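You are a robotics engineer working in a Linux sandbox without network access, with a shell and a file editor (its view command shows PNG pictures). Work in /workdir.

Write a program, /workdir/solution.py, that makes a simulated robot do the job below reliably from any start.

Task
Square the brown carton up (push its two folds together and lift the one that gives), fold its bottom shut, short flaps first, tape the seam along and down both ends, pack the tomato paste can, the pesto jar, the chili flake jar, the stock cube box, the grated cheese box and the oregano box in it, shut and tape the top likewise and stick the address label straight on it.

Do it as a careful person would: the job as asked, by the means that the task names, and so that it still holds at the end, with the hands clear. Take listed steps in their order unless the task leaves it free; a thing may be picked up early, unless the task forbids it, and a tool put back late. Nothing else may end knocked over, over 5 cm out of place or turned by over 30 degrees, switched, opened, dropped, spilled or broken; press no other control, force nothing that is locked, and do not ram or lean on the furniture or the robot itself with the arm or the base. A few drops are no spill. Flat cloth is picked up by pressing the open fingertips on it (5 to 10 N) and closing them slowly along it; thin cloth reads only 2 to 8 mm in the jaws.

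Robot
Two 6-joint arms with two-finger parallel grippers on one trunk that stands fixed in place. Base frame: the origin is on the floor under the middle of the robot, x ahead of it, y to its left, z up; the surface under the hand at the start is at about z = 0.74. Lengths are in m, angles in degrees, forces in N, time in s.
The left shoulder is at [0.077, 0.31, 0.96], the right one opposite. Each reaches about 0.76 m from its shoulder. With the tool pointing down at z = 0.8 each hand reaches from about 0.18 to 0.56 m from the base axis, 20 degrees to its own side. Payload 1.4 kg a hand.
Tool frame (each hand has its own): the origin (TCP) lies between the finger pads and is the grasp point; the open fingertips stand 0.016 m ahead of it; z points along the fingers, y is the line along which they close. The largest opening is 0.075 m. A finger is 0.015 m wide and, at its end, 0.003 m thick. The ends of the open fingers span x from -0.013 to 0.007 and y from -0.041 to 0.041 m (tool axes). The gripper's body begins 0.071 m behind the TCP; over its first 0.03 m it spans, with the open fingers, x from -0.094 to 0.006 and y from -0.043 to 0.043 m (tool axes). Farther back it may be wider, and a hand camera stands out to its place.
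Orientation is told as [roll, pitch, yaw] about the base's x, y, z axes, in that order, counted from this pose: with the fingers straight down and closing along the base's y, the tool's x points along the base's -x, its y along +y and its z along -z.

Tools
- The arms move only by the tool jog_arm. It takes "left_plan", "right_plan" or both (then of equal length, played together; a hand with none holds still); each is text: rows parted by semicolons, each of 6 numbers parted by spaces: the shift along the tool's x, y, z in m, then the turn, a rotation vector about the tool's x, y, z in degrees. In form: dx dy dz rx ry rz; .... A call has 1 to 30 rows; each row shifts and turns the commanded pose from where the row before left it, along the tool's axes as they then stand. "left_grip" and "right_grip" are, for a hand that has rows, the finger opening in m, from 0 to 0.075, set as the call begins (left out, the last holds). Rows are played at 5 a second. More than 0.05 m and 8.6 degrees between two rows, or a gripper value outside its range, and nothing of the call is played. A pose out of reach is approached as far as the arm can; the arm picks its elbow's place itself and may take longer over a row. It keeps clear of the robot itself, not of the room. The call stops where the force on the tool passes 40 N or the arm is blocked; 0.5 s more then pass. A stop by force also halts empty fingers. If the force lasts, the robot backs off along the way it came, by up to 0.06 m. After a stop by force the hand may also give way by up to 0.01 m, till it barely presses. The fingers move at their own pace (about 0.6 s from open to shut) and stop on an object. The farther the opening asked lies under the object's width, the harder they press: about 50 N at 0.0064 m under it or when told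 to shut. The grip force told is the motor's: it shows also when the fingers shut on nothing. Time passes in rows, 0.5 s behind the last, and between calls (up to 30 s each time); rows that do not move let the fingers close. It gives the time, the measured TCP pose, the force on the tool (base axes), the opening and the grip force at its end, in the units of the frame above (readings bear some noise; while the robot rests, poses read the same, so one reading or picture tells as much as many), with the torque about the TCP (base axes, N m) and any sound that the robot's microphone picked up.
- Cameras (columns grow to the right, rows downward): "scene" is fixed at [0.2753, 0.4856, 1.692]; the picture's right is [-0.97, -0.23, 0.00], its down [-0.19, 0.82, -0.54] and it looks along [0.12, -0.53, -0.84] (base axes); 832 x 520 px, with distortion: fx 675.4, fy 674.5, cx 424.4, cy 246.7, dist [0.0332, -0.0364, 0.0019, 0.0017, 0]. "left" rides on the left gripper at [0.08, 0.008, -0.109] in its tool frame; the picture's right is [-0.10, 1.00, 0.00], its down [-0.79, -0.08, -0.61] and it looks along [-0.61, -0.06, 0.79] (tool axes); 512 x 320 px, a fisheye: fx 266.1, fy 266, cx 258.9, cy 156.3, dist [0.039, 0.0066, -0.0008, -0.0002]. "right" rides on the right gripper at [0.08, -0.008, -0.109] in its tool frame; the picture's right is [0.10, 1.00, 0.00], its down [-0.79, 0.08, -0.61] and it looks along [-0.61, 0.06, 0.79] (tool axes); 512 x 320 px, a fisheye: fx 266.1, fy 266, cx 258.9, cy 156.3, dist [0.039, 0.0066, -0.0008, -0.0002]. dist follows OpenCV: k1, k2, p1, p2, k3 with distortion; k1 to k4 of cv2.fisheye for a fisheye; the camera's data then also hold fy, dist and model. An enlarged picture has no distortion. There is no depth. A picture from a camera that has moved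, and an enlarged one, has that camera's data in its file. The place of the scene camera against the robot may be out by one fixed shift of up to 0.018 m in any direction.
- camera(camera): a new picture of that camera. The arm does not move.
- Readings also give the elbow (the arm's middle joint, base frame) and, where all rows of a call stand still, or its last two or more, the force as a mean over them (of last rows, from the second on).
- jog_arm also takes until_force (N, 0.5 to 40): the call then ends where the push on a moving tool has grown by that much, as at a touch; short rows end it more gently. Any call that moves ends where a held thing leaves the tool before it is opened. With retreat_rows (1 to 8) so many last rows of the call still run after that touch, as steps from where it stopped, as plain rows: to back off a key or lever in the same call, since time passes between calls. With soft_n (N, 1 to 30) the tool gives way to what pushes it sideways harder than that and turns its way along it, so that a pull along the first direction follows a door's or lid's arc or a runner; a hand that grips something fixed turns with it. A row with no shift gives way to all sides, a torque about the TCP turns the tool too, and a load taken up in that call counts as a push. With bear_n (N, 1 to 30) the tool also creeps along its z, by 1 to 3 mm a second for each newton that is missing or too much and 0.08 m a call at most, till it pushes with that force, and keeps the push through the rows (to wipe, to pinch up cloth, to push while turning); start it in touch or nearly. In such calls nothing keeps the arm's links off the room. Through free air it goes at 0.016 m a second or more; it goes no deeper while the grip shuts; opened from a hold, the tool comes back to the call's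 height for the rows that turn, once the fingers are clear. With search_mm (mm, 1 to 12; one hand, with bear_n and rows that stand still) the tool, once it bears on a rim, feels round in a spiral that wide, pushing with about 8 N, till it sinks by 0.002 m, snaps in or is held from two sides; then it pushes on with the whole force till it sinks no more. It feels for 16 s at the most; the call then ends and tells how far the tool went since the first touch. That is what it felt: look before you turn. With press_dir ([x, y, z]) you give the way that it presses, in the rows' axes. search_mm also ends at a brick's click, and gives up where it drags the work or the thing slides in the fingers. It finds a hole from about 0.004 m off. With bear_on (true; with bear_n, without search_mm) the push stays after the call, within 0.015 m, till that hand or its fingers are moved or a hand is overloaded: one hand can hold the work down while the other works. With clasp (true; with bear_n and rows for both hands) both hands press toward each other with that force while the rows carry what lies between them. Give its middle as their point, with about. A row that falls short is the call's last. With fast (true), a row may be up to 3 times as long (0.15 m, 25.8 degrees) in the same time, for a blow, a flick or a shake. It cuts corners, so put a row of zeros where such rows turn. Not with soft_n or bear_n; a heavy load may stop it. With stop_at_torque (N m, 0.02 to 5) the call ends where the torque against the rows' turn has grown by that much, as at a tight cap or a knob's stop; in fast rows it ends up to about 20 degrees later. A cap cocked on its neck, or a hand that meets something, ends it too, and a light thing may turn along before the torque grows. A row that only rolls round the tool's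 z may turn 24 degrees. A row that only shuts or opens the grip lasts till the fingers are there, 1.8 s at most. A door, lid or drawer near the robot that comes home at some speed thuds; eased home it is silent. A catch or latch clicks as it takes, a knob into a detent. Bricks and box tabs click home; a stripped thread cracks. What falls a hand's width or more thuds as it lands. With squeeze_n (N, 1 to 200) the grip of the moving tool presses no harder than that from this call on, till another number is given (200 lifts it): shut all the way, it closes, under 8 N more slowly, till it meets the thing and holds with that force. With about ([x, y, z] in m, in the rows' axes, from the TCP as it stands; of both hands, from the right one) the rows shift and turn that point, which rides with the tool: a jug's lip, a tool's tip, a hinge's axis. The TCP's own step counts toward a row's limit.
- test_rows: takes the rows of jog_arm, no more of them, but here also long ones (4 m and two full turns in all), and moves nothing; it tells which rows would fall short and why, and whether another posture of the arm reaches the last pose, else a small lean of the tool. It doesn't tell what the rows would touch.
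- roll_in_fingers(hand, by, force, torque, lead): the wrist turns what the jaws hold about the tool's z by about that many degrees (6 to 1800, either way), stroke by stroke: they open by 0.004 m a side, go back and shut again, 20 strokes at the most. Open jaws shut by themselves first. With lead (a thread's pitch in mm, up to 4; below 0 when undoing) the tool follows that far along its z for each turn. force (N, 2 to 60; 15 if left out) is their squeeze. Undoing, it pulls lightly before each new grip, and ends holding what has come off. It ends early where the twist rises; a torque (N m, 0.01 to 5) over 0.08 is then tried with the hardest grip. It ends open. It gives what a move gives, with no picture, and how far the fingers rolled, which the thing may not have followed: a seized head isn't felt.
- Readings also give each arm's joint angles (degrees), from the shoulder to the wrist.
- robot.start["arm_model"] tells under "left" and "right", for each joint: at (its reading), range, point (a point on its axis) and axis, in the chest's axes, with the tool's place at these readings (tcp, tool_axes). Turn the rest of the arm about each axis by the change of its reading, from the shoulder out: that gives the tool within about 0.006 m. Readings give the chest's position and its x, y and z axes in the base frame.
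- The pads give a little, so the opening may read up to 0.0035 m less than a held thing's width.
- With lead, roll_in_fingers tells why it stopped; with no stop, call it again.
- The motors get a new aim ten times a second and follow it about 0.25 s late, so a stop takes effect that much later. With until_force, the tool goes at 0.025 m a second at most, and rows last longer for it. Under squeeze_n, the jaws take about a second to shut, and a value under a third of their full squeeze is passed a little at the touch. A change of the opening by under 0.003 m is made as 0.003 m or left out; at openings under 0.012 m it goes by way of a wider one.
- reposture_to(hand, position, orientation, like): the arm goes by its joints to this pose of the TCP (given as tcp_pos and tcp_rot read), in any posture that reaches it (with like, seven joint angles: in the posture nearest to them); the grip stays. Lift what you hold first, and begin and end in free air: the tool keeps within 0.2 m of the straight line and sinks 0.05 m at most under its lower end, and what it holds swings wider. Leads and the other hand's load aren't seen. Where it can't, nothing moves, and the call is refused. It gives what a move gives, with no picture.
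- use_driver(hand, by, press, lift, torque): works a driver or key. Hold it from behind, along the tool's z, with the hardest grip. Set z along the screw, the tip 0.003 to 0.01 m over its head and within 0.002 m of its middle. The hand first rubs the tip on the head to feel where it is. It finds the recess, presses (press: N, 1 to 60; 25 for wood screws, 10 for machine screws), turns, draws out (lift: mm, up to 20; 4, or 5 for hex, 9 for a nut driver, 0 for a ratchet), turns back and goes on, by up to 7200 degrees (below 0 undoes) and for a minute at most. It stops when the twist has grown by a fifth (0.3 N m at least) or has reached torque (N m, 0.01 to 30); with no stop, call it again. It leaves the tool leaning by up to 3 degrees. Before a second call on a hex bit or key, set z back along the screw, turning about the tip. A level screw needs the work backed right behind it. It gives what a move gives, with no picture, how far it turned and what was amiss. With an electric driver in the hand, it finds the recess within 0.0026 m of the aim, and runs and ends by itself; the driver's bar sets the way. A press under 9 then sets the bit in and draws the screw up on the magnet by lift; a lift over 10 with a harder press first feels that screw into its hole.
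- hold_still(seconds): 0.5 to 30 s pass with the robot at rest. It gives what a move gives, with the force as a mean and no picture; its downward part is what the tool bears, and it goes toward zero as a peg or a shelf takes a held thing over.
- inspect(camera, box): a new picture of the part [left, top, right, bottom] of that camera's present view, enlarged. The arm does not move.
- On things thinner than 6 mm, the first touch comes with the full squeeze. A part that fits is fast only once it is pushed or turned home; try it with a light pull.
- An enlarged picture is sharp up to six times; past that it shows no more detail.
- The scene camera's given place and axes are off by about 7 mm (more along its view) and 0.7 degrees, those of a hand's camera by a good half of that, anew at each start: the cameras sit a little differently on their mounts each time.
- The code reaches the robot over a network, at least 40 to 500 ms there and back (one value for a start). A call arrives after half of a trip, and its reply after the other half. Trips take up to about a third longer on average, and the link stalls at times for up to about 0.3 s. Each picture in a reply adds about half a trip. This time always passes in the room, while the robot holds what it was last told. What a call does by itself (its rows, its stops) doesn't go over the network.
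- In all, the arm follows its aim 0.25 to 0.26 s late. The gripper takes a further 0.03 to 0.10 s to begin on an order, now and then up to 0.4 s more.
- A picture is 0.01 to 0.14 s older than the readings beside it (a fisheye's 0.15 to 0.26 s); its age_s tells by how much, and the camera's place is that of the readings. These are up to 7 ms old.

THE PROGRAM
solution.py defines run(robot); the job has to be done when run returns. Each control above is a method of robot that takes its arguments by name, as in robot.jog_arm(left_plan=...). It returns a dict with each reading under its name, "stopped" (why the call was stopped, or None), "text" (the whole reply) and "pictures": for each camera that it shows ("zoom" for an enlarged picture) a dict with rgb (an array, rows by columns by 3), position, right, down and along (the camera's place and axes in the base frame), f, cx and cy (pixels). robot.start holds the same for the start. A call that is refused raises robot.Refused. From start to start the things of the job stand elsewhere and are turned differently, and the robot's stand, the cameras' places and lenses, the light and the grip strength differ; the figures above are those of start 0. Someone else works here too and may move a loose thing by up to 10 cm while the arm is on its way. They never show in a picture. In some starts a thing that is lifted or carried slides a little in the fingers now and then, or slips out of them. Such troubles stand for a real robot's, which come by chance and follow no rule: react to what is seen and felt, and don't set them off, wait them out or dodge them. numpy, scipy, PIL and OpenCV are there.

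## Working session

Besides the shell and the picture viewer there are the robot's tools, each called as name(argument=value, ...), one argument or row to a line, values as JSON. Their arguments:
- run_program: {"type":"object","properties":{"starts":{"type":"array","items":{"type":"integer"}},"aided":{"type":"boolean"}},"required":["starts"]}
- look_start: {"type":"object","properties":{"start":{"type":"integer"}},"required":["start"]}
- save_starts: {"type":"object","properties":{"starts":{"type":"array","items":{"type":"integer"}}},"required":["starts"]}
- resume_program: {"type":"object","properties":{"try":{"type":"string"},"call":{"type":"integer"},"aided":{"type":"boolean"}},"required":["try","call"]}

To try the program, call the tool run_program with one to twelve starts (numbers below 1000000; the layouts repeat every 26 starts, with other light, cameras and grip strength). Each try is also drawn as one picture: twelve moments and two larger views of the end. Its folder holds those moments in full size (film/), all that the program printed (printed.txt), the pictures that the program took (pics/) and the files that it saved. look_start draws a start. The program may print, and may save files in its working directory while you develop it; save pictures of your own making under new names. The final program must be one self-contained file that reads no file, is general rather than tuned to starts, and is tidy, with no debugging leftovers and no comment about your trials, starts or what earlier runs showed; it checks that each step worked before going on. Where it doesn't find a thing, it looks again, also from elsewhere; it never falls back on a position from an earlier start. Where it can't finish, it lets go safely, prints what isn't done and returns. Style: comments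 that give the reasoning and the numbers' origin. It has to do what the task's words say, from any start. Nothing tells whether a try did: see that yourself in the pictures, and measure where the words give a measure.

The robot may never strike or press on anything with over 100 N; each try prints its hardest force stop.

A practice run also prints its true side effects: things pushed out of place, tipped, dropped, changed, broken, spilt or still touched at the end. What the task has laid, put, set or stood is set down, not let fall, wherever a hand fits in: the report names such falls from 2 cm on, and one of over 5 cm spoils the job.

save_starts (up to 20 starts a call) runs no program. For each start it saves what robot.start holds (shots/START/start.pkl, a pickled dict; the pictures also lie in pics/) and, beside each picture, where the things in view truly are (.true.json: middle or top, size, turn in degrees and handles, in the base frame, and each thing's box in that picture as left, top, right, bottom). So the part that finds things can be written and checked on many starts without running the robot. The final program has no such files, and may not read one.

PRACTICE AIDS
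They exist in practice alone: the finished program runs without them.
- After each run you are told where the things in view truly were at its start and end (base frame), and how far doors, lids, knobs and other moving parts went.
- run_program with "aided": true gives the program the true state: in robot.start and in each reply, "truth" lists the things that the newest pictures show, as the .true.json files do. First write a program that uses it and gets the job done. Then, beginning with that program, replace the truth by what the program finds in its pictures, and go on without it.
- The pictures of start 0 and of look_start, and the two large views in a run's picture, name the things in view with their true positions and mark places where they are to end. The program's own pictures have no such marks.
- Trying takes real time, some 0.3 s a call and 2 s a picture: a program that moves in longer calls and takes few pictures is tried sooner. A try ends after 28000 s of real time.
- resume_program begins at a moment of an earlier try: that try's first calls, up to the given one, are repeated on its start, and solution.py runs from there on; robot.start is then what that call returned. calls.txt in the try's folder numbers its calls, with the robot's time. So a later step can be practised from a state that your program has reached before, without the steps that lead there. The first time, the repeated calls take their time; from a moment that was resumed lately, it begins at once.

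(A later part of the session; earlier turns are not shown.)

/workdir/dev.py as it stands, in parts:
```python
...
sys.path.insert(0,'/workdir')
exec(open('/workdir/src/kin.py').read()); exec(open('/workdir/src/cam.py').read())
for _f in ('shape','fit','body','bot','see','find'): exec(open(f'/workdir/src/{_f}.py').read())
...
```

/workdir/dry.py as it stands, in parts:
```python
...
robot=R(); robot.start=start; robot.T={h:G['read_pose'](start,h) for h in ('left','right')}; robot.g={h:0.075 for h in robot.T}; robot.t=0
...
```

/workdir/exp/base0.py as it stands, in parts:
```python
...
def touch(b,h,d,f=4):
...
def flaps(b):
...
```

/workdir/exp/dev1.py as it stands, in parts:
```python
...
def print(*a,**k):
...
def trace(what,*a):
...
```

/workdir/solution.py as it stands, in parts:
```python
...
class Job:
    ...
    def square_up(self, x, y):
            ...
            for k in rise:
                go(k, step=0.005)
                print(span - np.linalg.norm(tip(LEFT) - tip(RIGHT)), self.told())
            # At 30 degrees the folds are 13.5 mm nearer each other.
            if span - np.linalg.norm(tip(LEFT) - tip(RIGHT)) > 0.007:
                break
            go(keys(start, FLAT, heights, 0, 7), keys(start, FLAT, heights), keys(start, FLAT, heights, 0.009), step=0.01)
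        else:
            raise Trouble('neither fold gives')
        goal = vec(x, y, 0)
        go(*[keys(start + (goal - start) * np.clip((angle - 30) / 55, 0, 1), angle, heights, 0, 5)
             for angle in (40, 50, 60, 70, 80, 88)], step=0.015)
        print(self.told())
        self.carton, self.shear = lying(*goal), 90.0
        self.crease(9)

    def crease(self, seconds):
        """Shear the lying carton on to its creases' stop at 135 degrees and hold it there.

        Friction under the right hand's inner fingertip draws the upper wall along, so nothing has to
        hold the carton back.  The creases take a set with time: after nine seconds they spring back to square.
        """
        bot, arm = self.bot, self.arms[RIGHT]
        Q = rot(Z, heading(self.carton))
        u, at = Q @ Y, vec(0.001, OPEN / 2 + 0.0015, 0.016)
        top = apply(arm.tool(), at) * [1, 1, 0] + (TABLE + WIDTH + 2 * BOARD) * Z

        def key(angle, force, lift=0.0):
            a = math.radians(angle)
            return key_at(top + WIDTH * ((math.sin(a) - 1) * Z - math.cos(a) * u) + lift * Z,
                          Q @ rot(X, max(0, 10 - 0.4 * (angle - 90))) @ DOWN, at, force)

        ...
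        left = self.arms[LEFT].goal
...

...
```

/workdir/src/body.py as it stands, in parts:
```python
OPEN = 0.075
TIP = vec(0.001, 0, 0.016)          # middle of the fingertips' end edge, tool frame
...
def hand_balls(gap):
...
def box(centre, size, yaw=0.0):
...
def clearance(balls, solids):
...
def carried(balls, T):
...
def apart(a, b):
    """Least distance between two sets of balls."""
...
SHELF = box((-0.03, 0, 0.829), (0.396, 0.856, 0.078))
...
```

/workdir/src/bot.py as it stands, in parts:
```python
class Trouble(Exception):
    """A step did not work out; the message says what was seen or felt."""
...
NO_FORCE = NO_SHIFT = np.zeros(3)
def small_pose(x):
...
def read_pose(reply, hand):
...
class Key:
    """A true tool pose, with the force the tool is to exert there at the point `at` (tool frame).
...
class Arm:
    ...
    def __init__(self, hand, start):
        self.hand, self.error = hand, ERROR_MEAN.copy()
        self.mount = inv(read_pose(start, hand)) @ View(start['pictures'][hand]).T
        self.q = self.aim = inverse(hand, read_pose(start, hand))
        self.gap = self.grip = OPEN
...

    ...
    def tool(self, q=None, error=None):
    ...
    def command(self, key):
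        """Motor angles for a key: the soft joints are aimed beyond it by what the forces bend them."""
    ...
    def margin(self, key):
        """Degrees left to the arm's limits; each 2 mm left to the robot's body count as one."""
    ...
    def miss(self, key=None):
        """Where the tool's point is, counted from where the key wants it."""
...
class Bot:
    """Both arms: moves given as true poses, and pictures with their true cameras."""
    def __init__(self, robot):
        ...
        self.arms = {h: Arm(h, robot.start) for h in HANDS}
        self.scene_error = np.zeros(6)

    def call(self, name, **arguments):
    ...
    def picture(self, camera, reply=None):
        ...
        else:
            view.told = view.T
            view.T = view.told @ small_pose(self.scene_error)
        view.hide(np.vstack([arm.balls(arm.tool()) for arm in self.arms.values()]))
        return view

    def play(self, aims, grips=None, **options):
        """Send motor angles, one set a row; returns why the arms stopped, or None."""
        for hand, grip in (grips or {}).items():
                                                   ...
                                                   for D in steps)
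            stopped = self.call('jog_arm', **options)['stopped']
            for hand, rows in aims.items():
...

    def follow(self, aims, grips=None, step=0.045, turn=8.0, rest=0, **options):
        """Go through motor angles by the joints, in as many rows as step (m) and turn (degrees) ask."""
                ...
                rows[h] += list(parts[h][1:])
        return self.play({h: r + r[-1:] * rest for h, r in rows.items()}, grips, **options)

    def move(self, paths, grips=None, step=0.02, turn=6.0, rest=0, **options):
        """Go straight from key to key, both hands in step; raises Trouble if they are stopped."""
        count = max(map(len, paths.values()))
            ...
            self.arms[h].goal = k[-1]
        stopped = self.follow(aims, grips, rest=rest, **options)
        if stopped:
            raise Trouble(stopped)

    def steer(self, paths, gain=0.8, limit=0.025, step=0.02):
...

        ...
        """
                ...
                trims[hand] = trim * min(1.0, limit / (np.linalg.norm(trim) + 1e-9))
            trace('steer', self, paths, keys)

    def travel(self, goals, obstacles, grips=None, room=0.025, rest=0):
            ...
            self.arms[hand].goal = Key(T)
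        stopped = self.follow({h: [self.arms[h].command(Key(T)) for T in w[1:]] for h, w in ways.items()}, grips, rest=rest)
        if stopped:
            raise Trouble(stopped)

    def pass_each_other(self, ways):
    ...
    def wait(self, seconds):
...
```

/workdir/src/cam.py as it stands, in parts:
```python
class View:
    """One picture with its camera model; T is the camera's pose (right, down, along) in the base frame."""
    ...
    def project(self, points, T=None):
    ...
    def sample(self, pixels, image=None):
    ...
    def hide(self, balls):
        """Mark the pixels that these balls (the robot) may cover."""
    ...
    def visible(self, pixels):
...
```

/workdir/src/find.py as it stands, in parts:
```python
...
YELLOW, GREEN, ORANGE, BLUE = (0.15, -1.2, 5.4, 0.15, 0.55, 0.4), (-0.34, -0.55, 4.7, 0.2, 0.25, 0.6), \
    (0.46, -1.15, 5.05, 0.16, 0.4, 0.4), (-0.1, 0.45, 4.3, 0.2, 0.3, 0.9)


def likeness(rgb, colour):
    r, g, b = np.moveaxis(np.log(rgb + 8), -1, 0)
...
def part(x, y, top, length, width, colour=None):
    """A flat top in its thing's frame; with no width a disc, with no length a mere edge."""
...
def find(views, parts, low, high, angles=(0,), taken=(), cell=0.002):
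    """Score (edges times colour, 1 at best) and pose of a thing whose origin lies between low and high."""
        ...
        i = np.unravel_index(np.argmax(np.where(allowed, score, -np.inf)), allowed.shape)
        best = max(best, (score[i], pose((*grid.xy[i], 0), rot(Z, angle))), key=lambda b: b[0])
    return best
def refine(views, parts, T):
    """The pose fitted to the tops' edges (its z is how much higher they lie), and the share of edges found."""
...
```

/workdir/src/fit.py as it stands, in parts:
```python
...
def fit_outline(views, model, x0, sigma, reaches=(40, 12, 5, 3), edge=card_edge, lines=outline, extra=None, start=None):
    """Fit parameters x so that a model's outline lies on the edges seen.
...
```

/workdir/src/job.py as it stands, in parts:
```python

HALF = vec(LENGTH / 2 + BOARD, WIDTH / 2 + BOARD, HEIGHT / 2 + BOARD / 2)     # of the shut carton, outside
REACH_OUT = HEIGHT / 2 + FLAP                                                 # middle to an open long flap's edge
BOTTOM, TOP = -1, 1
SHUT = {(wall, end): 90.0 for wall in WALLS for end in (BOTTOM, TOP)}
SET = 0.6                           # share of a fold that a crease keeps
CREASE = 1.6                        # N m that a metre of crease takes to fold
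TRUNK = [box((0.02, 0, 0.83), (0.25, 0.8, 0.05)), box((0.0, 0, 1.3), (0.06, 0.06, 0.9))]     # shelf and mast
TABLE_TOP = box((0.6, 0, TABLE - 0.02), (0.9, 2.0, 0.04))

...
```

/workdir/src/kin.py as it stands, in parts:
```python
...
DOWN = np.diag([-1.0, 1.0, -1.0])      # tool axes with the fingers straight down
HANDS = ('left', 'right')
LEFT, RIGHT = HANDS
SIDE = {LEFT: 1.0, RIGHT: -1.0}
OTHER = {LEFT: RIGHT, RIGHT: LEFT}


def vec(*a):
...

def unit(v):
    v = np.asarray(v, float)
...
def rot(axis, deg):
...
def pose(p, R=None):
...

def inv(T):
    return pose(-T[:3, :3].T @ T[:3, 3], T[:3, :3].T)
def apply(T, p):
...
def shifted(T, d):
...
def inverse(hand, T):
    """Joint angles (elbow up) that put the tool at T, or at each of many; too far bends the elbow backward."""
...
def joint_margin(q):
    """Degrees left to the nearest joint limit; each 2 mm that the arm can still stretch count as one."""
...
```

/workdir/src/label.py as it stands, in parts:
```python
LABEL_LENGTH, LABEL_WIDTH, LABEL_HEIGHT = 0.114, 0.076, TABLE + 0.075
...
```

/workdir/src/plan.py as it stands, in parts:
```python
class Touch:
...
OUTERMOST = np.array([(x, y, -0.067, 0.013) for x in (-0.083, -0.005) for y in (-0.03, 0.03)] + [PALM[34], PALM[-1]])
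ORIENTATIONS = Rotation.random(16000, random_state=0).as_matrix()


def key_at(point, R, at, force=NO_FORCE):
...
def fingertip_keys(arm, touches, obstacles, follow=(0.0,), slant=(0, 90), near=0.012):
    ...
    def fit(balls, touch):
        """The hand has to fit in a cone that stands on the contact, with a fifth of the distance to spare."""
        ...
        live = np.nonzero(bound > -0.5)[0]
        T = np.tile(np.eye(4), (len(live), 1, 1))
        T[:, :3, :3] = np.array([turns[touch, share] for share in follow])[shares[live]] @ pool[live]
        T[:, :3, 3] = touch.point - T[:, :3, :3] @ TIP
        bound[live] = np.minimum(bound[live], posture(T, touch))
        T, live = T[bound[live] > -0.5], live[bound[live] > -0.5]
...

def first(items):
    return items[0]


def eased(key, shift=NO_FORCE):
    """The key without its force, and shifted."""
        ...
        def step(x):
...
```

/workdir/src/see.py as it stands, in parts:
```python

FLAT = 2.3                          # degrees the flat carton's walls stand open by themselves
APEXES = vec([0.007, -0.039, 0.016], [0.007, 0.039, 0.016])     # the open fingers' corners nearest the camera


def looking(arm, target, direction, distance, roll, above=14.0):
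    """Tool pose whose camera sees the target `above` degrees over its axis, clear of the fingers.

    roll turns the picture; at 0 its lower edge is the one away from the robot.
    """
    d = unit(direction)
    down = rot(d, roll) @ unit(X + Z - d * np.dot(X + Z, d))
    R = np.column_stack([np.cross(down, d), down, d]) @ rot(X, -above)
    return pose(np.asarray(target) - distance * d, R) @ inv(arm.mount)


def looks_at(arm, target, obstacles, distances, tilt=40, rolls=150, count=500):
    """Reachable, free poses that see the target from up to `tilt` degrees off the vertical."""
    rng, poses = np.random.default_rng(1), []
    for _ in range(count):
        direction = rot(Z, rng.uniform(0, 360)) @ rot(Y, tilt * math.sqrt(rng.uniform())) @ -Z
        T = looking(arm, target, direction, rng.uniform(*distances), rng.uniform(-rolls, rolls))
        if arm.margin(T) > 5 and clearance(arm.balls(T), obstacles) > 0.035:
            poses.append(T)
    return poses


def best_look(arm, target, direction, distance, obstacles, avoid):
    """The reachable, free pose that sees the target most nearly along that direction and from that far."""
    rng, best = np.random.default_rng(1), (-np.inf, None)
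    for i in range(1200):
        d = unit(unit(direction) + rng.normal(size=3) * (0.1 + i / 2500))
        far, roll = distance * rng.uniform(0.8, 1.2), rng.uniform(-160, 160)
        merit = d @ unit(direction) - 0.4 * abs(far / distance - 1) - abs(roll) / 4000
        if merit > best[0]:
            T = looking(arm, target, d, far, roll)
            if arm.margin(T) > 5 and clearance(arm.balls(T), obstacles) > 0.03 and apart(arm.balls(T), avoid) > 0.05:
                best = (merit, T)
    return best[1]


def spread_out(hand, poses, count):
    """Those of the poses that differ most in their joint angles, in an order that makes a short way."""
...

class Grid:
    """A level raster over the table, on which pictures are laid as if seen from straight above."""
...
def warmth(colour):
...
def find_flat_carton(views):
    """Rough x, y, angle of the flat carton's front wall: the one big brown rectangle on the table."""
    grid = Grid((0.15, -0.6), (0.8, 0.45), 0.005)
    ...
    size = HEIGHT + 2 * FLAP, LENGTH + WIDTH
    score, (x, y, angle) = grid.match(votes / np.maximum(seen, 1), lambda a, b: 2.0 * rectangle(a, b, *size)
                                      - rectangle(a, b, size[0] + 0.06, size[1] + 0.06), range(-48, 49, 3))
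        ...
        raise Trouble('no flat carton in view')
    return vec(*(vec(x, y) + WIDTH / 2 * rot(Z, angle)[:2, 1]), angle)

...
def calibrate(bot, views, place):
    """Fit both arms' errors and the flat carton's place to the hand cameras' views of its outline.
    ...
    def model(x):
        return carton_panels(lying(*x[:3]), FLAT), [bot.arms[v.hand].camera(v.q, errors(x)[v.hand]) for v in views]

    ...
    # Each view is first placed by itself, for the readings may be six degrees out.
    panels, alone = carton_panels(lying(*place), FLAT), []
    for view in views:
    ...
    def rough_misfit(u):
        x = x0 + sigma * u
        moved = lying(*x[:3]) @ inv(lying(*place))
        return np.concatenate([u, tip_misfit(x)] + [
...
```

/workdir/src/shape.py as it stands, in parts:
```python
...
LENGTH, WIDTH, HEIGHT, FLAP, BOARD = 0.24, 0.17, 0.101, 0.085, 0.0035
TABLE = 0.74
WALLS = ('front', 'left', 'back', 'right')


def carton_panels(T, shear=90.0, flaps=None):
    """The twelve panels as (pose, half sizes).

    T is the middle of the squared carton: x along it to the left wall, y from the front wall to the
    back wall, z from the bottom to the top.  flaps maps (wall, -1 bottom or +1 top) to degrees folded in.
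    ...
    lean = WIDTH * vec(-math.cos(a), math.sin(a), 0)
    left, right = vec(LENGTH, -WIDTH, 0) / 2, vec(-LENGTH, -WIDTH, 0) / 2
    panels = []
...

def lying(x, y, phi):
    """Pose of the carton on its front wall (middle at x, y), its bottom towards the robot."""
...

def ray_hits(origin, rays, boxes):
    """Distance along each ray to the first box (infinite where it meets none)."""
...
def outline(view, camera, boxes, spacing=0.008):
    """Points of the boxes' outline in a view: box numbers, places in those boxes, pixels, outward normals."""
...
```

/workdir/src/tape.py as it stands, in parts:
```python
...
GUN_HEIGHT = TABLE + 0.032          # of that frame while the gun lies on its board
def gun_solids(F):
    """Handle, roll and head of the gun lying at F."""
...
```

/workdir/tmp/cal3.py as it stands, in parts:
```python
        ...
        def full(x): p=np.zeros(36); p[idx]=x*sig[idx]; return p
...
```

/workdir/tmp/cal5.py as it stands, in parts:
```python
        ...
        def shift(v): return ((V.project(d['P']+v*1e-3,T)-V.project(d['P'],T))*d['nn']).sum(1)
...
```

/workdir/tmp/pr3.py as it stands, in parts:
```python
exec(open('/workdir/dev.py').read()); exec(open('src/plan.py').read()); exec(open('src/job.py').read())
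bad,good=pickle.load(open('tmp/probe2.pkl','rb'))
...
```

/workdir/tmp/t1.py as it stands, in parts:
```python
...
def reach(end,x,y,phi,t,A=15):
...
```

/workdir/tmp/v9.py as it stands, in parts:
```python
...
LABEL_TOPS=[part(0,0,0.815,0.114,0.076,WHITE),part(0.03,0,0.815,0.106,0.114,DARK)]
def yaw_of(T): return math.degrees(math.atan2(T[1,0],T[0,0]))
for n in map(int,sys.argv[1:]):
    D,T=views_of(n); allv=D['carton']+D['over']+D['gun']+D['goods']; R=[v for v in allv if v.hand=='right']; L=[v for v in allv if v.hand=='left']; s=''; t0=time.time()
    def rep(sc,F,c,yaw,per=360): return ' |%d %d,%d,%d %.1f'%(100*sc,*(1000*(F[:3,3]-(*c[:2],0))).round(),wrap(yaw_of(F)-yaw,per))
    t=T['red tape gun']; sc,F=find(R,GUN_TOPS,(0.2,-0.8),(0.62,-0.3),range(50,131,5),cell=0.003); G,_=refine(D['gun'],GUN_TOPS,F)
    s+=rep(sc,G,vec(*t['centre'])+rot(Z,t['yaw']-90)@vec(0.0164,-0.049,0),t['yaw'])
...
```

```bash
cd /workdir && mkdir -p old && cp -r src old/src_0527 && python3 - <<'E'
s=open('src/shape.py').read()
s=s.replace('''WALLS = ('front', 'left', 'back', 'right')
''','''HALF = vec(LENGTH / 2 + BOARD, WIDTH / 2 + BOARD, HEIGHT / 2 + BOARD / 2)     # of the shut carton, outside
WALLS = ('front', 'left', 'back', 'right')
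LONG, SHORT = WALLS[::2], WALLS[1::2]
BOTTOM, TOP = -1, 1
FLAPS = [(wall, end) for wall in WALLS for end in (BOTTOM, TOP)]
FLAT = 2.3                          # degrees the flat carton's walls stand open by themselves
CORNERS = np.array(list(itertools.product((-1, 1), repeat=3)))
''')
s=s.replace("T is the middle of the squared carton: x along it","T is the carton's middle: x along it")
s=s.replace("left, right = vec(LENGTH, -WIDTH, 0) / 2, vec(-LENGTH, -WIDTH, 0) / 2","left, right = (LENGTH * X - lean) / 2, (-LENGTH * X - lean) / 2")
old=s[s.index("def lying("):s.index("def ray_hits")]
new='''class Carton:
    """The carton at rest with its middle over x, y, turned by phi from lying along the base's y.

    turns counts quarter turns away from the robot: 0 on its front wall with the bottom towards the robot,
    1 bottom up on its open top flaps, 2 on its back wall, 3 on its shut bottom.
    """

    def __init__(self, place, turns=0, shear=FLAT, flaps=None):
        self.place, self.turns, self.shear, self.flaps = vec(*place), turns % 4, shear, flaps or {}
        self.across, self.along, _ = rot(Z, place[2]).T
        lying = BOARD + WIDTH / 2 * math.sin(math.radians(shear))
        self.middle = vec(*place[:2], TABLE + (lying, HEIGHT / 2 + FLAP, lying, HALF[2])[self.turns])
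        self.T = pose(self.middle, rot(Z, place[2]) @ rot(Y, 90 * turns) @ np.column_stack([Y, Z, X]))

    @functools.cached_property
    def panels(self):
        return carton_panels(self.T, self.shear, self.flaps)

    @functools.cached_property
    def corners(self):
        return np.vstack([apply(F, half * CORNERS) for F, half in self.panels])

    def at(self, place, turns=0):
        return Carton(place, self.turns + turns, self.shear, self.flaps)

    def folded(self, walls, end, angle):
        return Carton(self.place, self.turns, self.shear, {**self.flaps, **{(wall, end): angle for wall in walls}})

    def flap(self, wall, end):
        return self.panels[3 * WALLS.index(wall) + (3 + end) // 2]

    def angle(self, wall, end):
        return self.flaps.get((wall, end), 0.0)


'''
s=s.replace(old,new)
s+='''

def yaw_of(T):
    return math.degrees(math.atan2(T[1, 0], T[0, 0]))
'''
open('src/shape.py','w').write(s)

s=open('src/find.py').read()
s=s.replace('''def likeness(''','''METAL = (0.18, -0.2, 5.2, 0.2, 0.25, 0.6)


def likeness(''',1).replace("0.2, 0.3, 0.9)\n\n\nMETAL","0.2, 0.3, 0.9)\nMETAL")
open('src/find.py','w').write(s)

s=open('src/plan.py').read()
s=s.replace("ORIENTATIONS = Rotation.random(16000, random_state=0).as_matrix()\n","")
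open('src/plan.py','w').write(s)
s=open('src/kin.py').read()
s=s.replace("OTHER = {LEFT: RIGHT, RIGHT: LEFT}\n","OTHER = {LEFT: RIGHT, RIGHT: LEFT}\nORIENTATIONS = Rotation.random(16000, random_state=0).as_matrix()\n")
s=s.replace('''def inv(T):''','''def poses(places, rotations):
    T = np.tile(np.eye(4), (len(rotations), 1, 1))
    T[:, :3, 3], T[:, :3, :3] = places, rotations
    return T


def inv(T):''')
open('src/kin.py','w').write(s)

s=open('src/see.py').read()
old=s[s.index("FLAT = 2.3"):s.index("class Grid")]
new='''APEXES = vec([0.007, -0.039, 0.016], [0.007, 0.039, 0.016])     # the open fingers' corners nearest the camera
SIGHT = rot(X, 14) @ Z              # a hand camera's line of sight that passes just over the fingertips


def lookouts(arm, target, direction, distances, cone):
    """Reachable tool poses that have the target in sight, within `cone` degrees of that direction."""
    R = ORIENTATIONS[ORIENTATIONS @ SIGHT @ unit(direction) > math.cos(math.radians(cone))]
    far = np.random.default_rng(0).uniform(*distances, (len(R), 1))
    T = poses(target - far * (R @ SIGHT), R) @ inv(arm.mount)
    return T[joint_margin(inverse(arm.hand, T)) > 7]


def is_free(arm, T, obstacles, avoid):
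    balls = arm.balls(T, OPEN)
    return clearance(balls, obstacles) > 0.03 and apart(balls, avoid) > 0.05 and arm.margin(T) > 5


def vantage(arm, points, wanted, direction, distance, obstacles, avoid):
    """The free pose that shows most of the wanted points, as nearly along that direction and from that far as can be."""
    target = wanted @ points / wanted.sum()
    T = lookouts(arm, target, direction, (0.75 * distance, 1.3 * distance), 60)
    cameras = T @ arm.mount
    local = (points - cameras[:, None, :3, 3]) @ cameras[:, :3, :3]
    shown = arm.lens.visible(arm.lens.project(local, np.eye(4))) @ wanted / wanted.sum()
    sight = target - cameras[:, :3, 3]
    merit = shown + unit(sight) @ unit(direction) - 0.5 * np.abs(np.linalg.norm(sight, axis=1) / distance - 1)
    merit -= np.abs(inverse(arm.hand, T) - arm.q).max(1) / 2000
    for i in np.argsort(-merit):
        if is_free(arm, T[i], obstacles, avoid):
            return T[i]
    raise Trouble('the %s hand finds no place to look from' % arm.hand)


def spread_out(hand, frames, count):
    """Those of the poses that differ most in their joint angles, in an order that makes a short way."""
    q = inverse(hand, np.array(frames)) * vec(2, 2, 1.5, 1, 1, 0.6)
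    chosen = [int(np.argmin(np.linalg.norm(q - np.median(q, 0), axis=1)))]
    while len(chosen) < min(count, len(frames)):
        chosen.append(int(np.argmax(cdist(q, q[chosen]).min(1))))
    order = min(itertools.permutations(chosen), key=lambda o: np.abs(np.diff(q[list(o)], axis=0)).max(1).sum())
    return [frames[i] for i in order]


'''
s=s.replace(old,new)
s=s.replace('"""Rough x, y, angle of the flat carton\'s front wall: the one big brown rectangle on the table."""','"""Rough x, y, angle of the flat carton: the one big brown rectangle on the table."""')
s=s.replace("score, (x, y, angle) = grid.match","score, place = grid.match").replace("    return vec(*(vec(x, y) + WIDTH / 2 * rot(Z, angle)[:2, 1]), angle)","    return place")
s=s.replace("return carton_panels(lying(*x[:3]), FLAT), [","return Carton(x[:3]).panels, [").replace("carton_panels(lying(*place), FLAT), []","Carton(place).panels, []").replace("lying(*x[:3]) @ inv(lying(*place))","Carton(x[:3]).T @ inv(Carton(place).T)")
s+='''

def place_roughly(views, carton):
    """The place within 0.12 m at which most of the carton's edges lie on brown in all views."""
    home = carton.at((0, 0, 0))
    points = np.vstack([apply(F, half * vec(a, 0, b) * 0.93) for F, half in home.panels for a in (-1, 0, 1) for b in (-1, 1)])
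    brown = [cv2.blur(np.where(v.hidden, 0.7, warmth(v.smooth) > 0.58).astype(np.float32), (5, 5)) - 0.7 for v in views]
    rng, scale = np.random.default_rng(0), vec(0.05, 0.05, 10)
    tries = rng.normal(size=(1500, 3))
    for spread in (0.3, 0.12, 0.05, 0.0):
        places = carton.place + scale * tries
        world = points @ Rotation.from_euler('z', places[:, 2:], degrees=True).as_matrix().transpose(0, 2, 1)
        world += places[:, None] * (1, 1, 0)
        merit = sum(v.sample(v.project(world), b).mean(1) for v, b in zip(views, brown)) - 0.003 * (tries ** 2).sum(1)
        best = tries[np.argsort(-merit)[:12]]
        tries = np.vstack([best, np.repeat(best, 40, 0) + spread * rng.normal(size=(480, 3))])
    return carton.at(carton.place + scale * best[0])


def fit_carton(views, guess, give=3.0):
    """The carton that fits the views best, and the share of its outline that they show.

    Its shear may differ from the guess by `give` degrees or so, a flap that is not taped down by 6.
    """
    loose = [f for f in FLAPS if guess.angle(*f) != 90.0]

    def carton(x):
        return Carton(x[:3], guess.turns, x[3], {**guess.flaps, **dict(zip(loose, x[4:]))})

    fits = []
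    for start in (guess, place_roughly(views, guess)):
        x, _, shares = fit_outline(views, lambda x: (carton(x).panels, [v.T for v in views]),
                                   np.r_[start.place, guess.shear, [guess.angle(*f) for f in loose]],
                                   [0.012, 0.012, 4.0, give] + [6.0] * len(loose), (24, 10, 5, 3))
        fits.append((np.mean(shares), carton(x)))
    return max(fits, key=first)
'''
open('src/see.py','w').write(s)

s=open('src/bot.py').read()
s=s.replace('''        self.mount = inv(read_pose(start, hand)) @ View(start['pictures'][hand]).T
''','''        self.lens = View(start['pictures'][hand])
        self.lens.hide(carried(hand_balls(OPEN), read_pose(start, hand)))
        self.mount = inv(read_pose(start, hand)) @ self.lens.T
''')
s=s.replace("        self.scene_error = np.zeros(6)\n","")
s=s.replace('''        else:
            view.told = view.T
            view.T = view.told @ small_pose(self.scene_error)
''','')
old=s[s.index("            stopped = self.call('jog_arm'"):s.index("    def follow(")]
new='''            reply = self.call('jog_arm', **options)
            stopped = reply['stopped'] or next((name for name in reply if 'out of reach' in name), None)
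            for hand, rows in aims.items():
                self.arms[hand].aim = rows[first:first + 30][-1]
            if stopped:
                self.regain(*aims)
                raise Trouble(stopped)

    def regain(self, *hands):
        """After a stop the robot's command is no longer known; set it anew to where the arm stands."""
        for hand in hands:
            arm, reading = self.arms[hand], self.reply
            arm.aim = arm.q
            try:
                self.call('reposture_to', hand=hand, position=reading[hand + '_tcp_pos'],
                          orientation=reading[hand + '_tcp_rot'], like=reading[hand + '_joint angles'])
            except self.robot.Refused:
                pass
            arm.goal = Key(arm.tool())

'''
s=s.replace(old,new)
s=s.replace('"""Send motor angles, one set a row; returns why the arms stopped, or None."""','"""Send motor angles, one set a row; raises Trouble if the arms are stopped."""')
s=s.replace("        return self.play({h: r","        self.play({h: r")
s=s.replace('''        stopped = self.follow(aims, grips, rest=rest, **options)
        if stopped:
            raise Trouble(stopped)
''','''        self.follow(aims, grips, rest=rest, **options)
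''').replace('"""Go straight from key to key, both hands in step; raises Trouble if they are stopped."""','"""Go straight from key to key, both hands in step."""')
s=s.replace('''        stopped = self.follow({h: [self.arms[h].command(Key(T)) for T in w[1:]] for h, w in ways.items()}, grips, rest=rest)
        if stopped:
            raise Trouble(stopped)
''','''        self.follow({h: [self.arms[h].command(Key(T)) for T in w[1:]] for h, w in ways.items()}, grips, rest=rest)
''')
s=s.replace("            trace('steer', self, paths, keys)","            trace('steer', self, paths, keys)  #D")
open('src/bot.py','w').write(s)
s=open('src/plan.py').read()
s=s.replace('''def first(items):
    return items[0]


''','')
s=s.replace('''        T = np.tile(np.eye(4), (len(live), 1, 1))
        T[:, :3, :3] = np.array([turns[touch, share] for share in follow])[shares[live]] @ pool[live]
        T[:, :3, 3] = touch.point - T[:, :3, :3] @ TIP
''','''        R = np.array([turns[touch, share] for share in follow])[shares[live]] @ pool[live]
        T = poses(touch.point - R @ TIP, R)
''')
open('src/plan.py','w').write(s)
s=open('src/kin.py').read()
s=s.replace('''def unit(v):''','''def first(items):
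    return items[0]


def unit(v):''')
open('src/kin.py','w').write(s)
E
sed -i 's/key=lambda b: b\[0\])/key=first)/' src/find.py; cat dry.py | head -50; cat show.sh last.sh
```

```text
# dry run: ideal robot, no physics, pictures = start pictures; vision stubbed
import os,sys,pickle,builtins,json,time,numpy as np
os.makedirs('/workdir/tmp/dry',exist_ok=True); os.chdir('/workdir/tmp/dry')
if os.path.exists('out.txt'): os.remove('out.txt')
G={}; exec(compile(open('/workdir/solution.py').read(),'/workdir/solution.py','exec'),G)
s=int(sys.argv[1])%26
start=pickle.load(open(f'/workdir/shots/{s}/start.pkl','rb'))
T={}
for c in ('scene','left','right'):
    for t in json.load(open(f'/workdir/shots/{s}/pics/000_{c}.true.json'))['things']: T[t['name']]=t
T.setdefault('red tape gun',dict(name='red tape gun',centre=[T['address label']['centre'][0]-0.2,T['address label']['centre'][1]-0.14,0.778],size=[0.307,0.125,0.058],yaw=90))
if 'goods board' not in T:
    p=np.mean([T[n]['centre'] for n in T if n.endswith(('can','jar','box'))],0); T['goods board']=dict(name='goods board',centre=[p[0],p[1],0.744],size=[0.2,0.29,0.009],yaw=90)
start['truth']=list(T.values())
class R:
    def __getattr__(self,name):
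        def f(**k):
            r={'stopped':None,'truth':start['truth'],'pictures':{**start['pictures'],'zoom':start['pictures']['left']}}
            if name=='jog_arm':
                for h in ('left','right'):
                    for row in k.get(h+'_plan','').split(';'):
                        if row:
                            v=np.array(row.split(),float); assert np.linalg.norm(v[:3])<0.05 and np.linalg.norm(v[3:])<8.6
                            self.T[h]=self.T[h]@G['small_pose'](v)
                    if h+'_grip' in k: self.g[h]=k[h+'_grip']
                self.t+=0.5+0.2*max(k.get(h+'_plan','').count(';')+1 for h in self.T)
            if name in('jog_arm','hold_still'):
                r['t']=self.t
                for h in self.T: r.update({h+'_tcp_pos':self.T[h][:3,3],h+'_tcp_rot':G['axes_to_rpy'](self.T[h][:3,:3]),h+'_finger_gap':self.g[h],h+'_wrist_force':[0,0,0],h+'_finger_force':0})
            return r
        return f
robot=R(); robot.start=start; robot.T={h:G['read_pose'](start,h) for h in ('left','right')}; robot.g={h:0.075 for h in robot.T}; robot.t=0
_load=G['load']
def load(rb,run,name):
    job=_load(rb,run,name); rb.T={h:G['forward'](h,a.aim) for h,a in job.arms.items()}; rb.g={h:a.gap for h,a in job.arms.items()}; start['truth']=list(job.bot.truth.values()); return job
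G['load']=load
c=T.get('brown carton')
if c:
    G['calibrate']=lambda b,v,p:np.array([*c['centre'][:2],c['yaw']+90]); G['find_flat_carton']=lambda v:G['calibrate'](0,0,0)
G['spy']=lambda *a:None; G['true_carton']=lambda job,picture=True:None; G['Job'].wall_now=lambda s:90; G['Job'].told=lambda s:'t%.0f'%robot.t
_tool=G['Arm'].tool
G['Arm'].tool=lambda a,q=None,error=None: a.goal.T if q is None and hasattr(a,'goal') else _tool(a,q,error)
G['Arm'].holds=lambda a,w:True
G['Arm'].miss=lambda a,key=None: np.zeros(3)
t=time.time(); G['run'](robot); builtins.print('dry ok, robot time %.0f, cpu %.0f'%(robot.t,time.time()-t))
#!/bin/bash
d=$(/workdir/last.sh); echo $d; tail -${1:-30} $d/out.txt | cut -c1-${2:-220}
#!/bin/bash
ls -d /workdir/runs/* | sort -V | tail -${1:-1} | head -1
```

```bash
cd /workdir && cat > src/job.py <<'E'


TRUNK = [box((0.02, 0, 0.83), (0.25, 0.8, 0.05)), box((0.0, 0, 1.3), (0.06, 0.06, 0.9))]     # shelf and mast
TABLE_TOP = box((0.6, 0, TABLE - 0.02), (0.9, 2.0, 0.04))
BOARD_TOP = TABLE + 0.009           # of the two wooden boards that the goods and the tape gun lie on
AMPLE = 0.55                        # a merit with which a step is carried out as the carton stands


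def rate(step, floor=-np.inf):
    """Let a step plan, and return its least merit (1 is ample, under 0 fails).

    A step is a generator: it yields merits while it plans, then None, and then moves the arms.
    """
    worst = 2.0
    for merit in step:
        if merit is None or min(worst, merit) <= floor:
            return worst if merit is None else min(worst, merit)
        worst = min(worst, merit)
    return worst


def perform(step):
    for _ in step:
        pass


def best_of(steps, count=14):
    """Of (label, step) in the order of liking, the first with ample merit or else the best: merit, label, step."""
    best = (0.0, None, None)
    for label, step in itertools.islice(steps, count):
        merit = rate(step, best[0] + 0.05 * bool(best[0]))
        if merit > best[0] + 0.05 * bool(best[0]):
            best = (merit, label, step)
        if merit > AMPLE:
            break
    return best


def area(low, high, height):
    return np.array([(x, y, height) for x in np.linspace(low[0], high[0], 8) for y in np.linspace(low[1], high[1], 8)])


class Job:
    """What is known of the table, and the ways to look at it."""

    def __init__(self, robot):
        self.bot = Bot(robot)
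        self.arms = self.bot.arms
        self.carton = self.gun = self.label = self.table_edge = None
        self.packed = {}            # name: pose in the carton
        # Solids of all else on the table.  Till they are found, keep over 0.1 m and short of the instruction card.
        self.things = {'clutter': box((0.6, 0, TABLE + 0.05), (0.9, 2.0, 0.1)), 'card': box((0.82, 0, 0.95), (0.4, 1.2, 0.4))}

    def around(self, *but):
        """All that the arms must keep clear of, except the carton and the things named."""
        return TRUNK + [TABLE_TOP] + self.others(*but)

    def others(self, *but):
        return [solid for name, solid in self.things.items() if name not in but]

    def everything(self):
        return self.around() + (self.carton.panels if self.carton else [])

    def travel(self, goals, grips=None, rest=0):
        self.bot.travel(goals, self.everything(), grips, rest=rest)

    def park(self, *hands):
        self.travel({h: pose([0.3, 0.42 * SIDE[h], 1.06], rot(Z, 10 * SIDE[h]) @ rot(Y, -30) @ DOWN) for h in hands})

    def withdraw(self):
        """Out of whatever the hands have run into: ease off, draw back along the fingers and upward, and park."""
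        for hand, arm in self.arms.items():
            for back in (0.0, 0.015, 0.025, 0.04):
                try:
                    self.bot.move({hand: [eased(arm.goal, back * unit(1.2 * Z - arm.goal.T[:3, 2]))]}, step=0.01)
                except Trouble:
                    continue
        self.park(*HANDS)

    def room(self, carton, frames=None):
        """Merit of the carton's place, or of its poses on a way: 15 mm from other things is ample."""
        edges = np.vstack([apply(F, half * (a, 0, b)) for F, half in carton.panels for a in np.linspace(-1, 1, 9) for b in (-1, 0, 1)])
        balls = np.column_stack([apply(inv(carton.T), edges), np.full(len(edges), BOARD / 2)])
        return min(clearance(carried(balls, T), self.others() + [SHELF]) for T in frames or [carton.T]) / 0.015

    def footing(self, carton):
        """Merit of its stand on the table.  A corner may overhang, the more the broader the carton stands."""
        walls = np.vstack([apply(F, half * CORNERS) for F, half in carton.panels[::3]])
        return (walls[:, 0].min() - self.table_edge + (0.005, 0.025, 0.005, 0.045)[carton.turns]) / 0.015

    def look(self, hand, points, count=1, direction=-Z, distance=0.3, earlier=()):
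        """Pictures from `count` places that between them show the points, above all those not yet well seen."""
        arm, views = self.arms[hand], []
        for _ in range(count):
            wanted = np.ones(len(points))
            for view in [*earlier, *views]:
                near = np.linalg.norm(points - view.T[:3, 3], axis=1) < 1.4 * distance
                wanted *= np.where(near & view.visible(view.project(points)), 0.3, 1)
            aside = 0.3 * rot(Z, 137 * (len(earlier) + len(views))) @ X * bool(earlier or views)
            self.travel({hand: vantage(arm, points, wanted, unit(direction) + aside, distance, self.everything(),
                                       self.arms[OTHER[hand]].balls())}, {hand: OPEN}, rest=2)
            views.append(self.bot.picture(hand))
        return views

    def seek(self, hand, name, views, parts, low, high, angles=(0,), taken=(), enough=0.3, cell=0.003):
        """Find a thing in the views; if it is not clearly there, look from elsewhere and add to them."""
        for more in (0, 1, 1, 2):
            if more:
                views += self.look(hand, area(low, high, parts[0][0][0][2, 3]), more, earlier=views)
            score, T = find(views, parts, low, high, angles, taken, cell)
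            trace('found', self, name, score, T)  #D
            if score > enough:
                return T
        raise Trouble('the %s is not to be seen' % name)

    def look_at_carton(self, *guesses, give=3.0):
        """See how the carton stands, from both sides; returns the number of the guess that fits best."""
        guesses, views = guesses or [self.carton], []
        obstacles = self.around() + [panel for guess in guesses for panel in guess.panels]
        points, fits = np.vstack([guess.corners for guess in guesses]), None
        for ahead, distance in ((0.35, 0.36), (0.9, 0.42), (0.0, 0.3)):
            goals, avoid = {}, np.array([(*guesses[0].middle[:2], z, 0.01) for z in (0.95, 1.0, 1.05, 1.1, 1.15)])
            for hand, arm in self.arms.items():
                goals[hand] = vantage(arm, points, np.ones(len(points)), (ahead, -0.8 * SIDE[hand], -1), distance, obstacles, avoid)
                avoid = np.vstack([avoid, arm.balls(goals[hand], OPEN)])
            self.bot.travel(goals, obstacles, {h: OPEN for h in HANDS}, rest=2)
            views += [self.bot.picture(hand) for hand in HANDS]
            fits = [fit_carton(views, guess, give) for guess in guesses]
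            share, carton = max(fits, key=first)
            trace('carton', self, fits, views)  #D
            if share > 0.5:
                self.carton = carton
                return [fit[0] for fit in fits].index(share)
        raise Trouble('the carton does not stand in any way that was foreseen')

    def places(self, liked, turns=0):
        """The carton at places that have room for it, the nearest to one of the liked ones first."""
        grid = np.array(list(itertools.product(np.arange(0.32, 0.61, 0.02), np.arange(-0.24, 0.13, 0.03), range(-24, 43, 6))))
        scale = vec(1, 0.7, 0.003)
        cost = cdist(grid * scale, np.array(liked) * scale).min(1) + 0.15 * np.linalg.norm((grid - self.carton.place) * scale, axis=1)
        offered = np.zeros((0, 3))
        for place in grid[np.argsort(cost)]:
            # Near neighbours of a place that did not do are skipped, or the search would get nowhere.
            if cdist([place * scale], offered).min(initial=1) > 0.012 + 0.002 * len(offered):
                carton = self.carton.at(place, turns)
                if self.footing(carton) > AMPLE and self.room(carton) > AMPLE:
                    offered = np.vstack([offered, place * scale])
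                    yield carton

    def do(self, step, liked, *arguments):
        """Carry out a step.  If the arms cannot where the carton stands, shift it first to where they can."""
        for moves in range(4):
            plan = step(self, self.carton, *arguments)
            here = rate(plan, 0.0)
            trace('rated', self, step, here)  #D
            if here > (AMPLE if moves == 0 else 0.25) or moves == 3:
                break
            merit, there, _ = best_of((carton, step(self, carton, *arguments)) for carton in self.places(liked))
            if merit < here + 0.15 or there is None:
                break
            shift(self, there.place)
        if here <= 0:
            raise Trouble('the arms find no way to do it')
        perform(plan)
E
cat > src/survey.py <<'E'


GUN_TOPS = [part(0.085, 0.027, 0.805, 0.073, 0, RED), part(-0.037, 0, 0.793, 0.127, 0.0215, RED)]      # core and handle
LABEL_TOPS = [part(0, 0, 0.815, 0.114, 0.076, WHITE), part(0.03, 0, 0.815, 0.106, 0.114, DARK)]        # label and feeder


def calibrate_arms(job):
    """Look at the flat carton from six postures of each arm, and fit the arms' errors to its outline."""
    bot = job.bot
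    job.travel({h: arm.goal.T for h, arm in job.arms.items()}, {h: OPEN for h in HANDS})
    job.park(*HANDS)
    views = [bot.picture(camera) for camera in ('scene', *HANDS)]
    for attempt in range(3):
        try:
            if attempt:
                views = []
                for hand in HANDS:
                    views += job.look(hand, area((0.3, -0.35), (0.6, 0.2), TABLE), 1 + attempt, distance=0.4)
                    job.park(hand)
            middle, views = Carton(find_flat_carton(views)).middle, []
            for hand, arm in job.arms.items():
                frames = [T for T in lookouts(arm, middle, -Z, (0.27, 0.4), 40 + 5 * attempt)[attempt::3]
                          if is_free(arm, T, job.around(), job.arms[OTHER[hand]].balls())]
                for T in spread_out(hand, frames, 6):
                    job.travel({hand: T}, rest=2)
                    views.append(bot.picture(hand))
                job.park(hand)
            job.carton = Carton(calibrate(bot, views, find_flat_carton(views)))
            return views
        except Trouble as trouble:
            print('Looking again:', trouble)
    raise Trouble('the flat carton cannot be made out')


def find_gun(job, views, low=(0.2, -0.8), high=(0.62, -0.3)):
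    """It lies on its side at the right, its handle to the outside."""
    T = job.seek(RIGHT, 'tape gun', views, GUN_TOPS, low, high, range(40, 141, 5), enough=0.4)
    job.gun = refine(views, GUN_TOPS, T)[0] @ pose(NO_SHIFT, np.diag([1.0, -1.0, -1.0]))
    job.gun[2, 3] = GUN_HEIGHT
    job.things.update(gun_solids(job.gun))


def find_label(job, views, low=(0.4, -0.7), high=(0.78, -0.1)):
    """Its free edge points roughly at the robot."""
    T = job.seek(RIGHT, 'label', views, LABEL_TOPS, low, high, range(-60, 61, 5))
    T = refine(views, LABEL_TOPS, T)[0]
    job.label = T @ pose((-LABEL_LENGTH / 2, 0, LABEL_HEIGHT - T[2, 3]))
    job.things['feeder'] = job.label @ pose((0.082, 0, -0.0375)), vec(0.06, 0.059, 0.0375)
    job.things['label'] = job.label @ pose((0.015, 0, 0)), vec(0.015, LABEL_WIDTH / 2, 0.002)


def find_board(job, hand, name, views, size, middle, reach, angles):
    T = job.seek(hand, name, views, [part(0, 0, BOARD_TOP, *size, WOOD)], middle - reach, middle + reach, angles, enough=0.2)
    job.things[name] = shifted(T, (TABLE + BOARD_TOP) / 2 * Z), vec(*size, BOARD_TOP - TABLE) / 2


def survey(job):
    """Calibrate the arms and find all that matters on the table."""
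    earlier = calibrate_arms(job)
    views = {}
    for hand, low, high in ((RIGHT, (0.25, -0.72), (0.7, -0.25)), (LEFT, (0.28, 0.08), (0.72, 0.48))):
        views[hand] = [v for v in earlier if v.hand == hand]
        views[hand] += job.look(hand, area(low, high, TABLE + 0.05), 4, distance=0.33)
        job.park(hand)
    both = views[LEFT] + views[RIGHT]
    # The table's edge runs across in front of the robot, and the card leans back from its foot 0.5 m behind that.
    job.table_edge = job.seek(LEFT, 'edge of the table', both, [part(0, 0, TABLE, 0, 0.9)], (0.15, -0.12), (0.42, -0.08))[0, 3]
    foot = job.seek(LEFT, 'instruction card', both, [part(0, 0, TABLE + 0.002, 0, 0.42)],
                    (job.table_edge + 0.42, -0.3), (job.table_edge + 0.57, 0.2), range(-20, 21, 2), enough=0.45)
    job.things['card'] = foot @ pose(TABLE * Z, rot(Y, 25)) @ pose((0.02, 0, 0.15)), vec(0.02, 0.22, 0.15)
    job.park(LEFT)
    find_gun(job, views[RIGHT])
    find_label(job, views[RIGHT])
    find_board(job, RIGHT, 'gun board', views[RIGHT], (0.33, 0.15), apply(job.gun, (0.05, -0.016, 0))[:2], 0.11,
               yaw_of(job.gun) + np.arange(-32, 33, 4))
    job.park(RIGHT)
    find_goods(job, views[LEFT], (0.25, 0.0), (0.75, 0.55))
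    find_board(job, LEFT, 'goods board', views[LEFT], (0.29, 0.2), np.mean([job.things[n][0][:2, 3] for n in GOODS], 0), 0.05,
               range(-32, 33, 4))
    del job.things['clutter']
E
cat > src/square.py <<'E'


def shovel(carton, hand, tilt, lean):
    """Tool axes with the fingers tilted towards the carton's middle, and leaning away from the robot for reach."""
    return rot(Z, carton.place[2]) @ rot(Y, -lean) @ rot(X, -SIDE[hand] * tilt) @ DOWN


def fold_key(carton, hand, stance, height=0.0, out=0.0, force=0.0):
    """A fingertip against one of the two outer folds; the right one rises with the shear.

    The left hand pushes with the back of its shut fingers.  The right one is open and takes its fold
    between the fingers, to push with the outer one and later to press on top with the inner one.
    """
    tilt, lean = stance
    u, a = carton.along, math.radians(carton.shear)
    diagonal = (LENGTH + WIDTH * math.cos(a)) * u - WIDTH * math.sin(a) * Z
    point = carton.middle * (1, 1, 0) + SIDE[hand] * (diagonal @ u / 2 + out) * u + (TABLE + height) * Z
    corner = np.interp(lean, (0, 10), (0.001, 0.006))
    if hand == LEFT:
        return key_at(point, shovel(carton, hand, tilt + max(carton.shear - 50, 0) / 2, lean), vec(corner, -0.003, 0.016), -force * u)
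    return key_at(point + WIDTH * (math.sin(a) - math.sin(math.radians(FLAT))) * Z, shovel(carton, hand, tilt, lean),
                  vec(corner, -OPEN / 2, 0.016), force * (unit(diagonal) if carton.shear > 10 else u))


def crease_key(carton, stance, angle, force=NO_FORCE, lift=0.0):
    """The right hand's inner fingertip on the upper wall, 0.075 from its edge, with the walls sheared to that angle."""
    a, u = math.radians(angle), carton.along
    foot = carton.middle * (1, 1, 0) + (OPEN - HALF[0] + WIDTH / 2 * math.cos(math.radians(carton.shear))) * u
    return key_at(foot - WIDTH * math.cos(a) * u + (TABLE + 2 * BOARD + WIDTH * math.sin(a) + lift) * Z,
                  shovel(carton, RIGHT, np.clip(10 - 0.4 * (angle - 90), 0, 10), stance[1]),
                  vec(np.interp(stance[1], (0, 10), (0.001, 0.006)), OPEN / 2 + 0.0015, 0.016), force)


def ease_of(job, hand, keys, gap):
    """Merit of going through these keys, for the joints and for the things around."""
    arm = job.arms[hand]
    merit = min(arm.margin(key) for key in keys) / 8
    return merit if merit < 0 else min(merit, *(clearance(arm.balls(key.T, gap), job.others()) / 0.008 for key in keys))


def open_carton(job, flat, goal):
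    """Push the folds together and lift the right one, which gives; the carton ends square, at the goal."""
    bot = job.bot

    def state(angle):
        share = np.clip((angle - 30) / 55, 0, 1)
        drift = WIDTH / 2 * (math.cos(math.radians(flat.shear)) - math.cos(math.radians(min(angle, 30)))) * flat.along
        return Carton((1 - share) * (flat.place + drift) + share * goal, 0, angle)

    square, stance, gaps_of = Carton(goal, 0, 90.0), {}, {LEFT: 0.0, RIGHT: OPEN}
    yield min(job.footing(square), *(job.room(Carton(goal + 0.06 * square.along * (a > 90), 0, a)) for a in (90, 135)))
    for hand, tilts in ((LEFT, (20, 14, 8)), (RIGHT, (12,))):
        def merit(option):
            keys = [fold_key(flat, hand, option, h, 0.012) for h in (0.002, 0.05)]
            keys += [fold_key(state(a), hand, option, 0.003, 0, f) for a, f in ((7, 19), (30, 7), (60, 5), (88, 5))]
            keys += [crease_key(square, option, a, -6 * Z, 0.004) for a in (90, 115, 140) if hand == RIGHT]
            return min(ease_of(job, hand, keys, gaps_of[hand]), 1.0) - option[1] / 400 + option[0] / 200 - 0.06

        stance[hand] = max(itertools.product(tilts, range(0, 51, 10)), key=merit)
        yield merit(stance[hand])
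    yield
    floor, felt = {h: 0.0 for h in HANDS}, {h: 0.0 for h in HANDS}

    def keys(carton, heights, out=0.0, force=0.0):
        return {h: fold_key(carton, h, stance[h], floor[h] + height, felt[h] + out, force) for h, height in zip(HANDS, heights)}

    def go(*moments, **options):
        bot.move({h: [m[h] for m in moments] for h in HANDS}, **options)

    def tip(hand):
        return apply(job.arms[hand].tool(), job.arms[hand].goal.at)

    def span():
        return np.linalg.norm(tip(LEFT) - tip(RIGHT))

    job.travel({h: key.T for h, key in keys(flat, (0.05, 0.05), 0.012).items()}, gaps_of, rest=2)
    seen = fit_carton([bot.picture(hand) for hand in HANDS], flat, 0.01, 0.01)[1]
    trace('note', job, 'close look', seen.place - flat.place, stance)  #D
    if np.linalg.norm(seen.middle - flat.middle) > 0.007 or abs(seen.place[2] - flat.place[2]) > 3:
        raise Trouble('the flat carton has been moved')
    go(keys(flat, (0.008, 0.008), 0.012))
    go(keys(flat, (-0.005, -0.005), 0.012), step=0.004)
    floor.update({h: np.clip(tip(h)[2] - TABLE, -0.003, 0.002) for h in HANDS})
    trace('note', job, 'floor', [tip(h)[2] for h in HANDS])  #D
    # The right fold stands 7 to 14 mm over the table; a fingertip higher than 9 mm slips over it.
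    for height, most in ((0.0055, 15), (0.004, 19), (0.007, 22)):
        heights = 0.0005, height
        # Force without contact would swing the soft wrists up and over the folds, so touch them first.
        go(keys(flat, heights, 0.012), keys(flat, heights, -0.01), step=0.004)
        for hand, key in keys(flat, heights).items():
            felt[hand] += SIDE[hand] * job.arms[hand].miss(key) @ flat.along
        go(*[keys(flat, heights, -0.008 * (1 - force / 8), force) for force in (2, 4, 6, 8)])
        before = span()
        trace('note', job, 'felt', felt, before)  #D
        if abs(before - LENGTH - WIDTH) > 0.016:
            raise Trouble('a fingertip has missed its fold')
        go(*[keys(state(angle), heights, 0, force) for angle, force in
             ((7.4, 8), (7.4, most), (10, most), (14, most - 3), (19, 10), (25, 8), (30, 7))], step=0.005)
        trace('note', job, 'gave', before - span())  #D
        # At 30 degrees the folds are 13.5 mm nearer each other.
        if before - span() > 0.007:
            break
        go(keys(flat, heights, 0, 7), keys(flat, heights), keys(flat, heights, 0.012), step=0.01)
    else:
        raise Trouble('neither fold gives')
    go(*[keys(state(angle), heights, 0, 5) for angle in (40, 50, 60, 70, 80, 88)], step=0.015)
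    job.carton = square = square.at(goal + (felt[LEFT] - felt[RIGHT]) / 2 * square.along)
    bot.move({RIGHT: [crease_key(square, stance[RIGHT], 90, 3 * square.along, 0.006),
                      crease_key(square, stance[RIGHT], 90, 3 * square.along - 8 * Z)]}, step=0.005)
    left = job.arms[LEFT].goal
    bot.move({LEFT: [eased(left), eased(left, 0.008 * square.along + 0.02 * Z), eased(left, 0.015 * square.along + 0.09 * Z)]})
    job.park(LEFT)
    overbend(job, square, stance[RIGHT], 9)


def overbend(job, carton, stance, seconds):
    """Shear the lying carton on to its creases' stop at 135 degrees and hold it there.

    Friction under the fingertip draws the upper wall along, so nothing has to hold the carton back.
    The creases take a set with time: after nine seconds they spring back to square.
    """
    u = carton.along
    job.bot.move({RIGHT: [crease_key(carton, stance, a, (3 * u - 8 * Z) * max(0, (130 - a) / 40) - 4 * Z * min(1, (a - 90) / 40))
                          for a in range(95, 141, 5)]})
    job.bot.wait(seconds)
    job.bot.move({RIGHT: [crease_key(carton, stance, a, NO_FORCE, 0.004) for a in range(135, 89, -5)]})
    job.bot.move({RIGHT: [eased(crease_key(carton, (0, stance[1] + 10), 90), 0.035 * Z - 0.015 * u)]})


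def square_up(job):
    for _ in range(4):
        flat = job.carton
        goals = sorted((flat.place * (1, 1, share) + (x, y, 0) for x in np.arange(-0.06, 0.061, 0.03)
                        for y in np.arange(-0.06, 0.031, 0.03) for share in (1, 0.5, 0)),
                       key=lambda goal: np.linalg.norm((goal - flat.place) * (1, 1, 0.001)) + 0.5 * np.linalg.norm(
                           (goal - (job.table_edge + 0.14, -0.06, 0)) * (1, 1, 0.004)))
        merit, goal, step = best_of(((goal, open_carton(job, flat, goal)) for goal in goals), 75)
        trace('note', job, 'open', flat.place, goal, merit)  #D
        if step is None:
            raise Trouble('the hands cannot get at both folds')
        try:
            perform(step)
        except Trouble as trouble:
            print('Trying again:', trouble)
            job.withdraw()
        if job.look_at_carton(Carton(goal, 0, 88.0), Carton(flat.place)) == 0:
            return
    raise Trouble('the carton does not open')
E
python3 - <<'E'
s=open('/workdir/src/see.py').read()
s=s.replace("def fit_carton(views, guess, give=3.0):","def fit_carton(views, guess, give=3.0, flap_give=6.0):")
s=s.replace("Its shear may differ from the guess by `give` degrees or so, a flap that is not taped down by 6.","Its shear may differ from the guess by `give` degrees or so, a flap that is not taped down by `flap_give`.")
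s=s.replace("+ [6.0] * len(loose)","+ [flap_give] * len(loose)")
open('/workdir/src/see.py','w').write(s)
E
```

```text
(no output)
```

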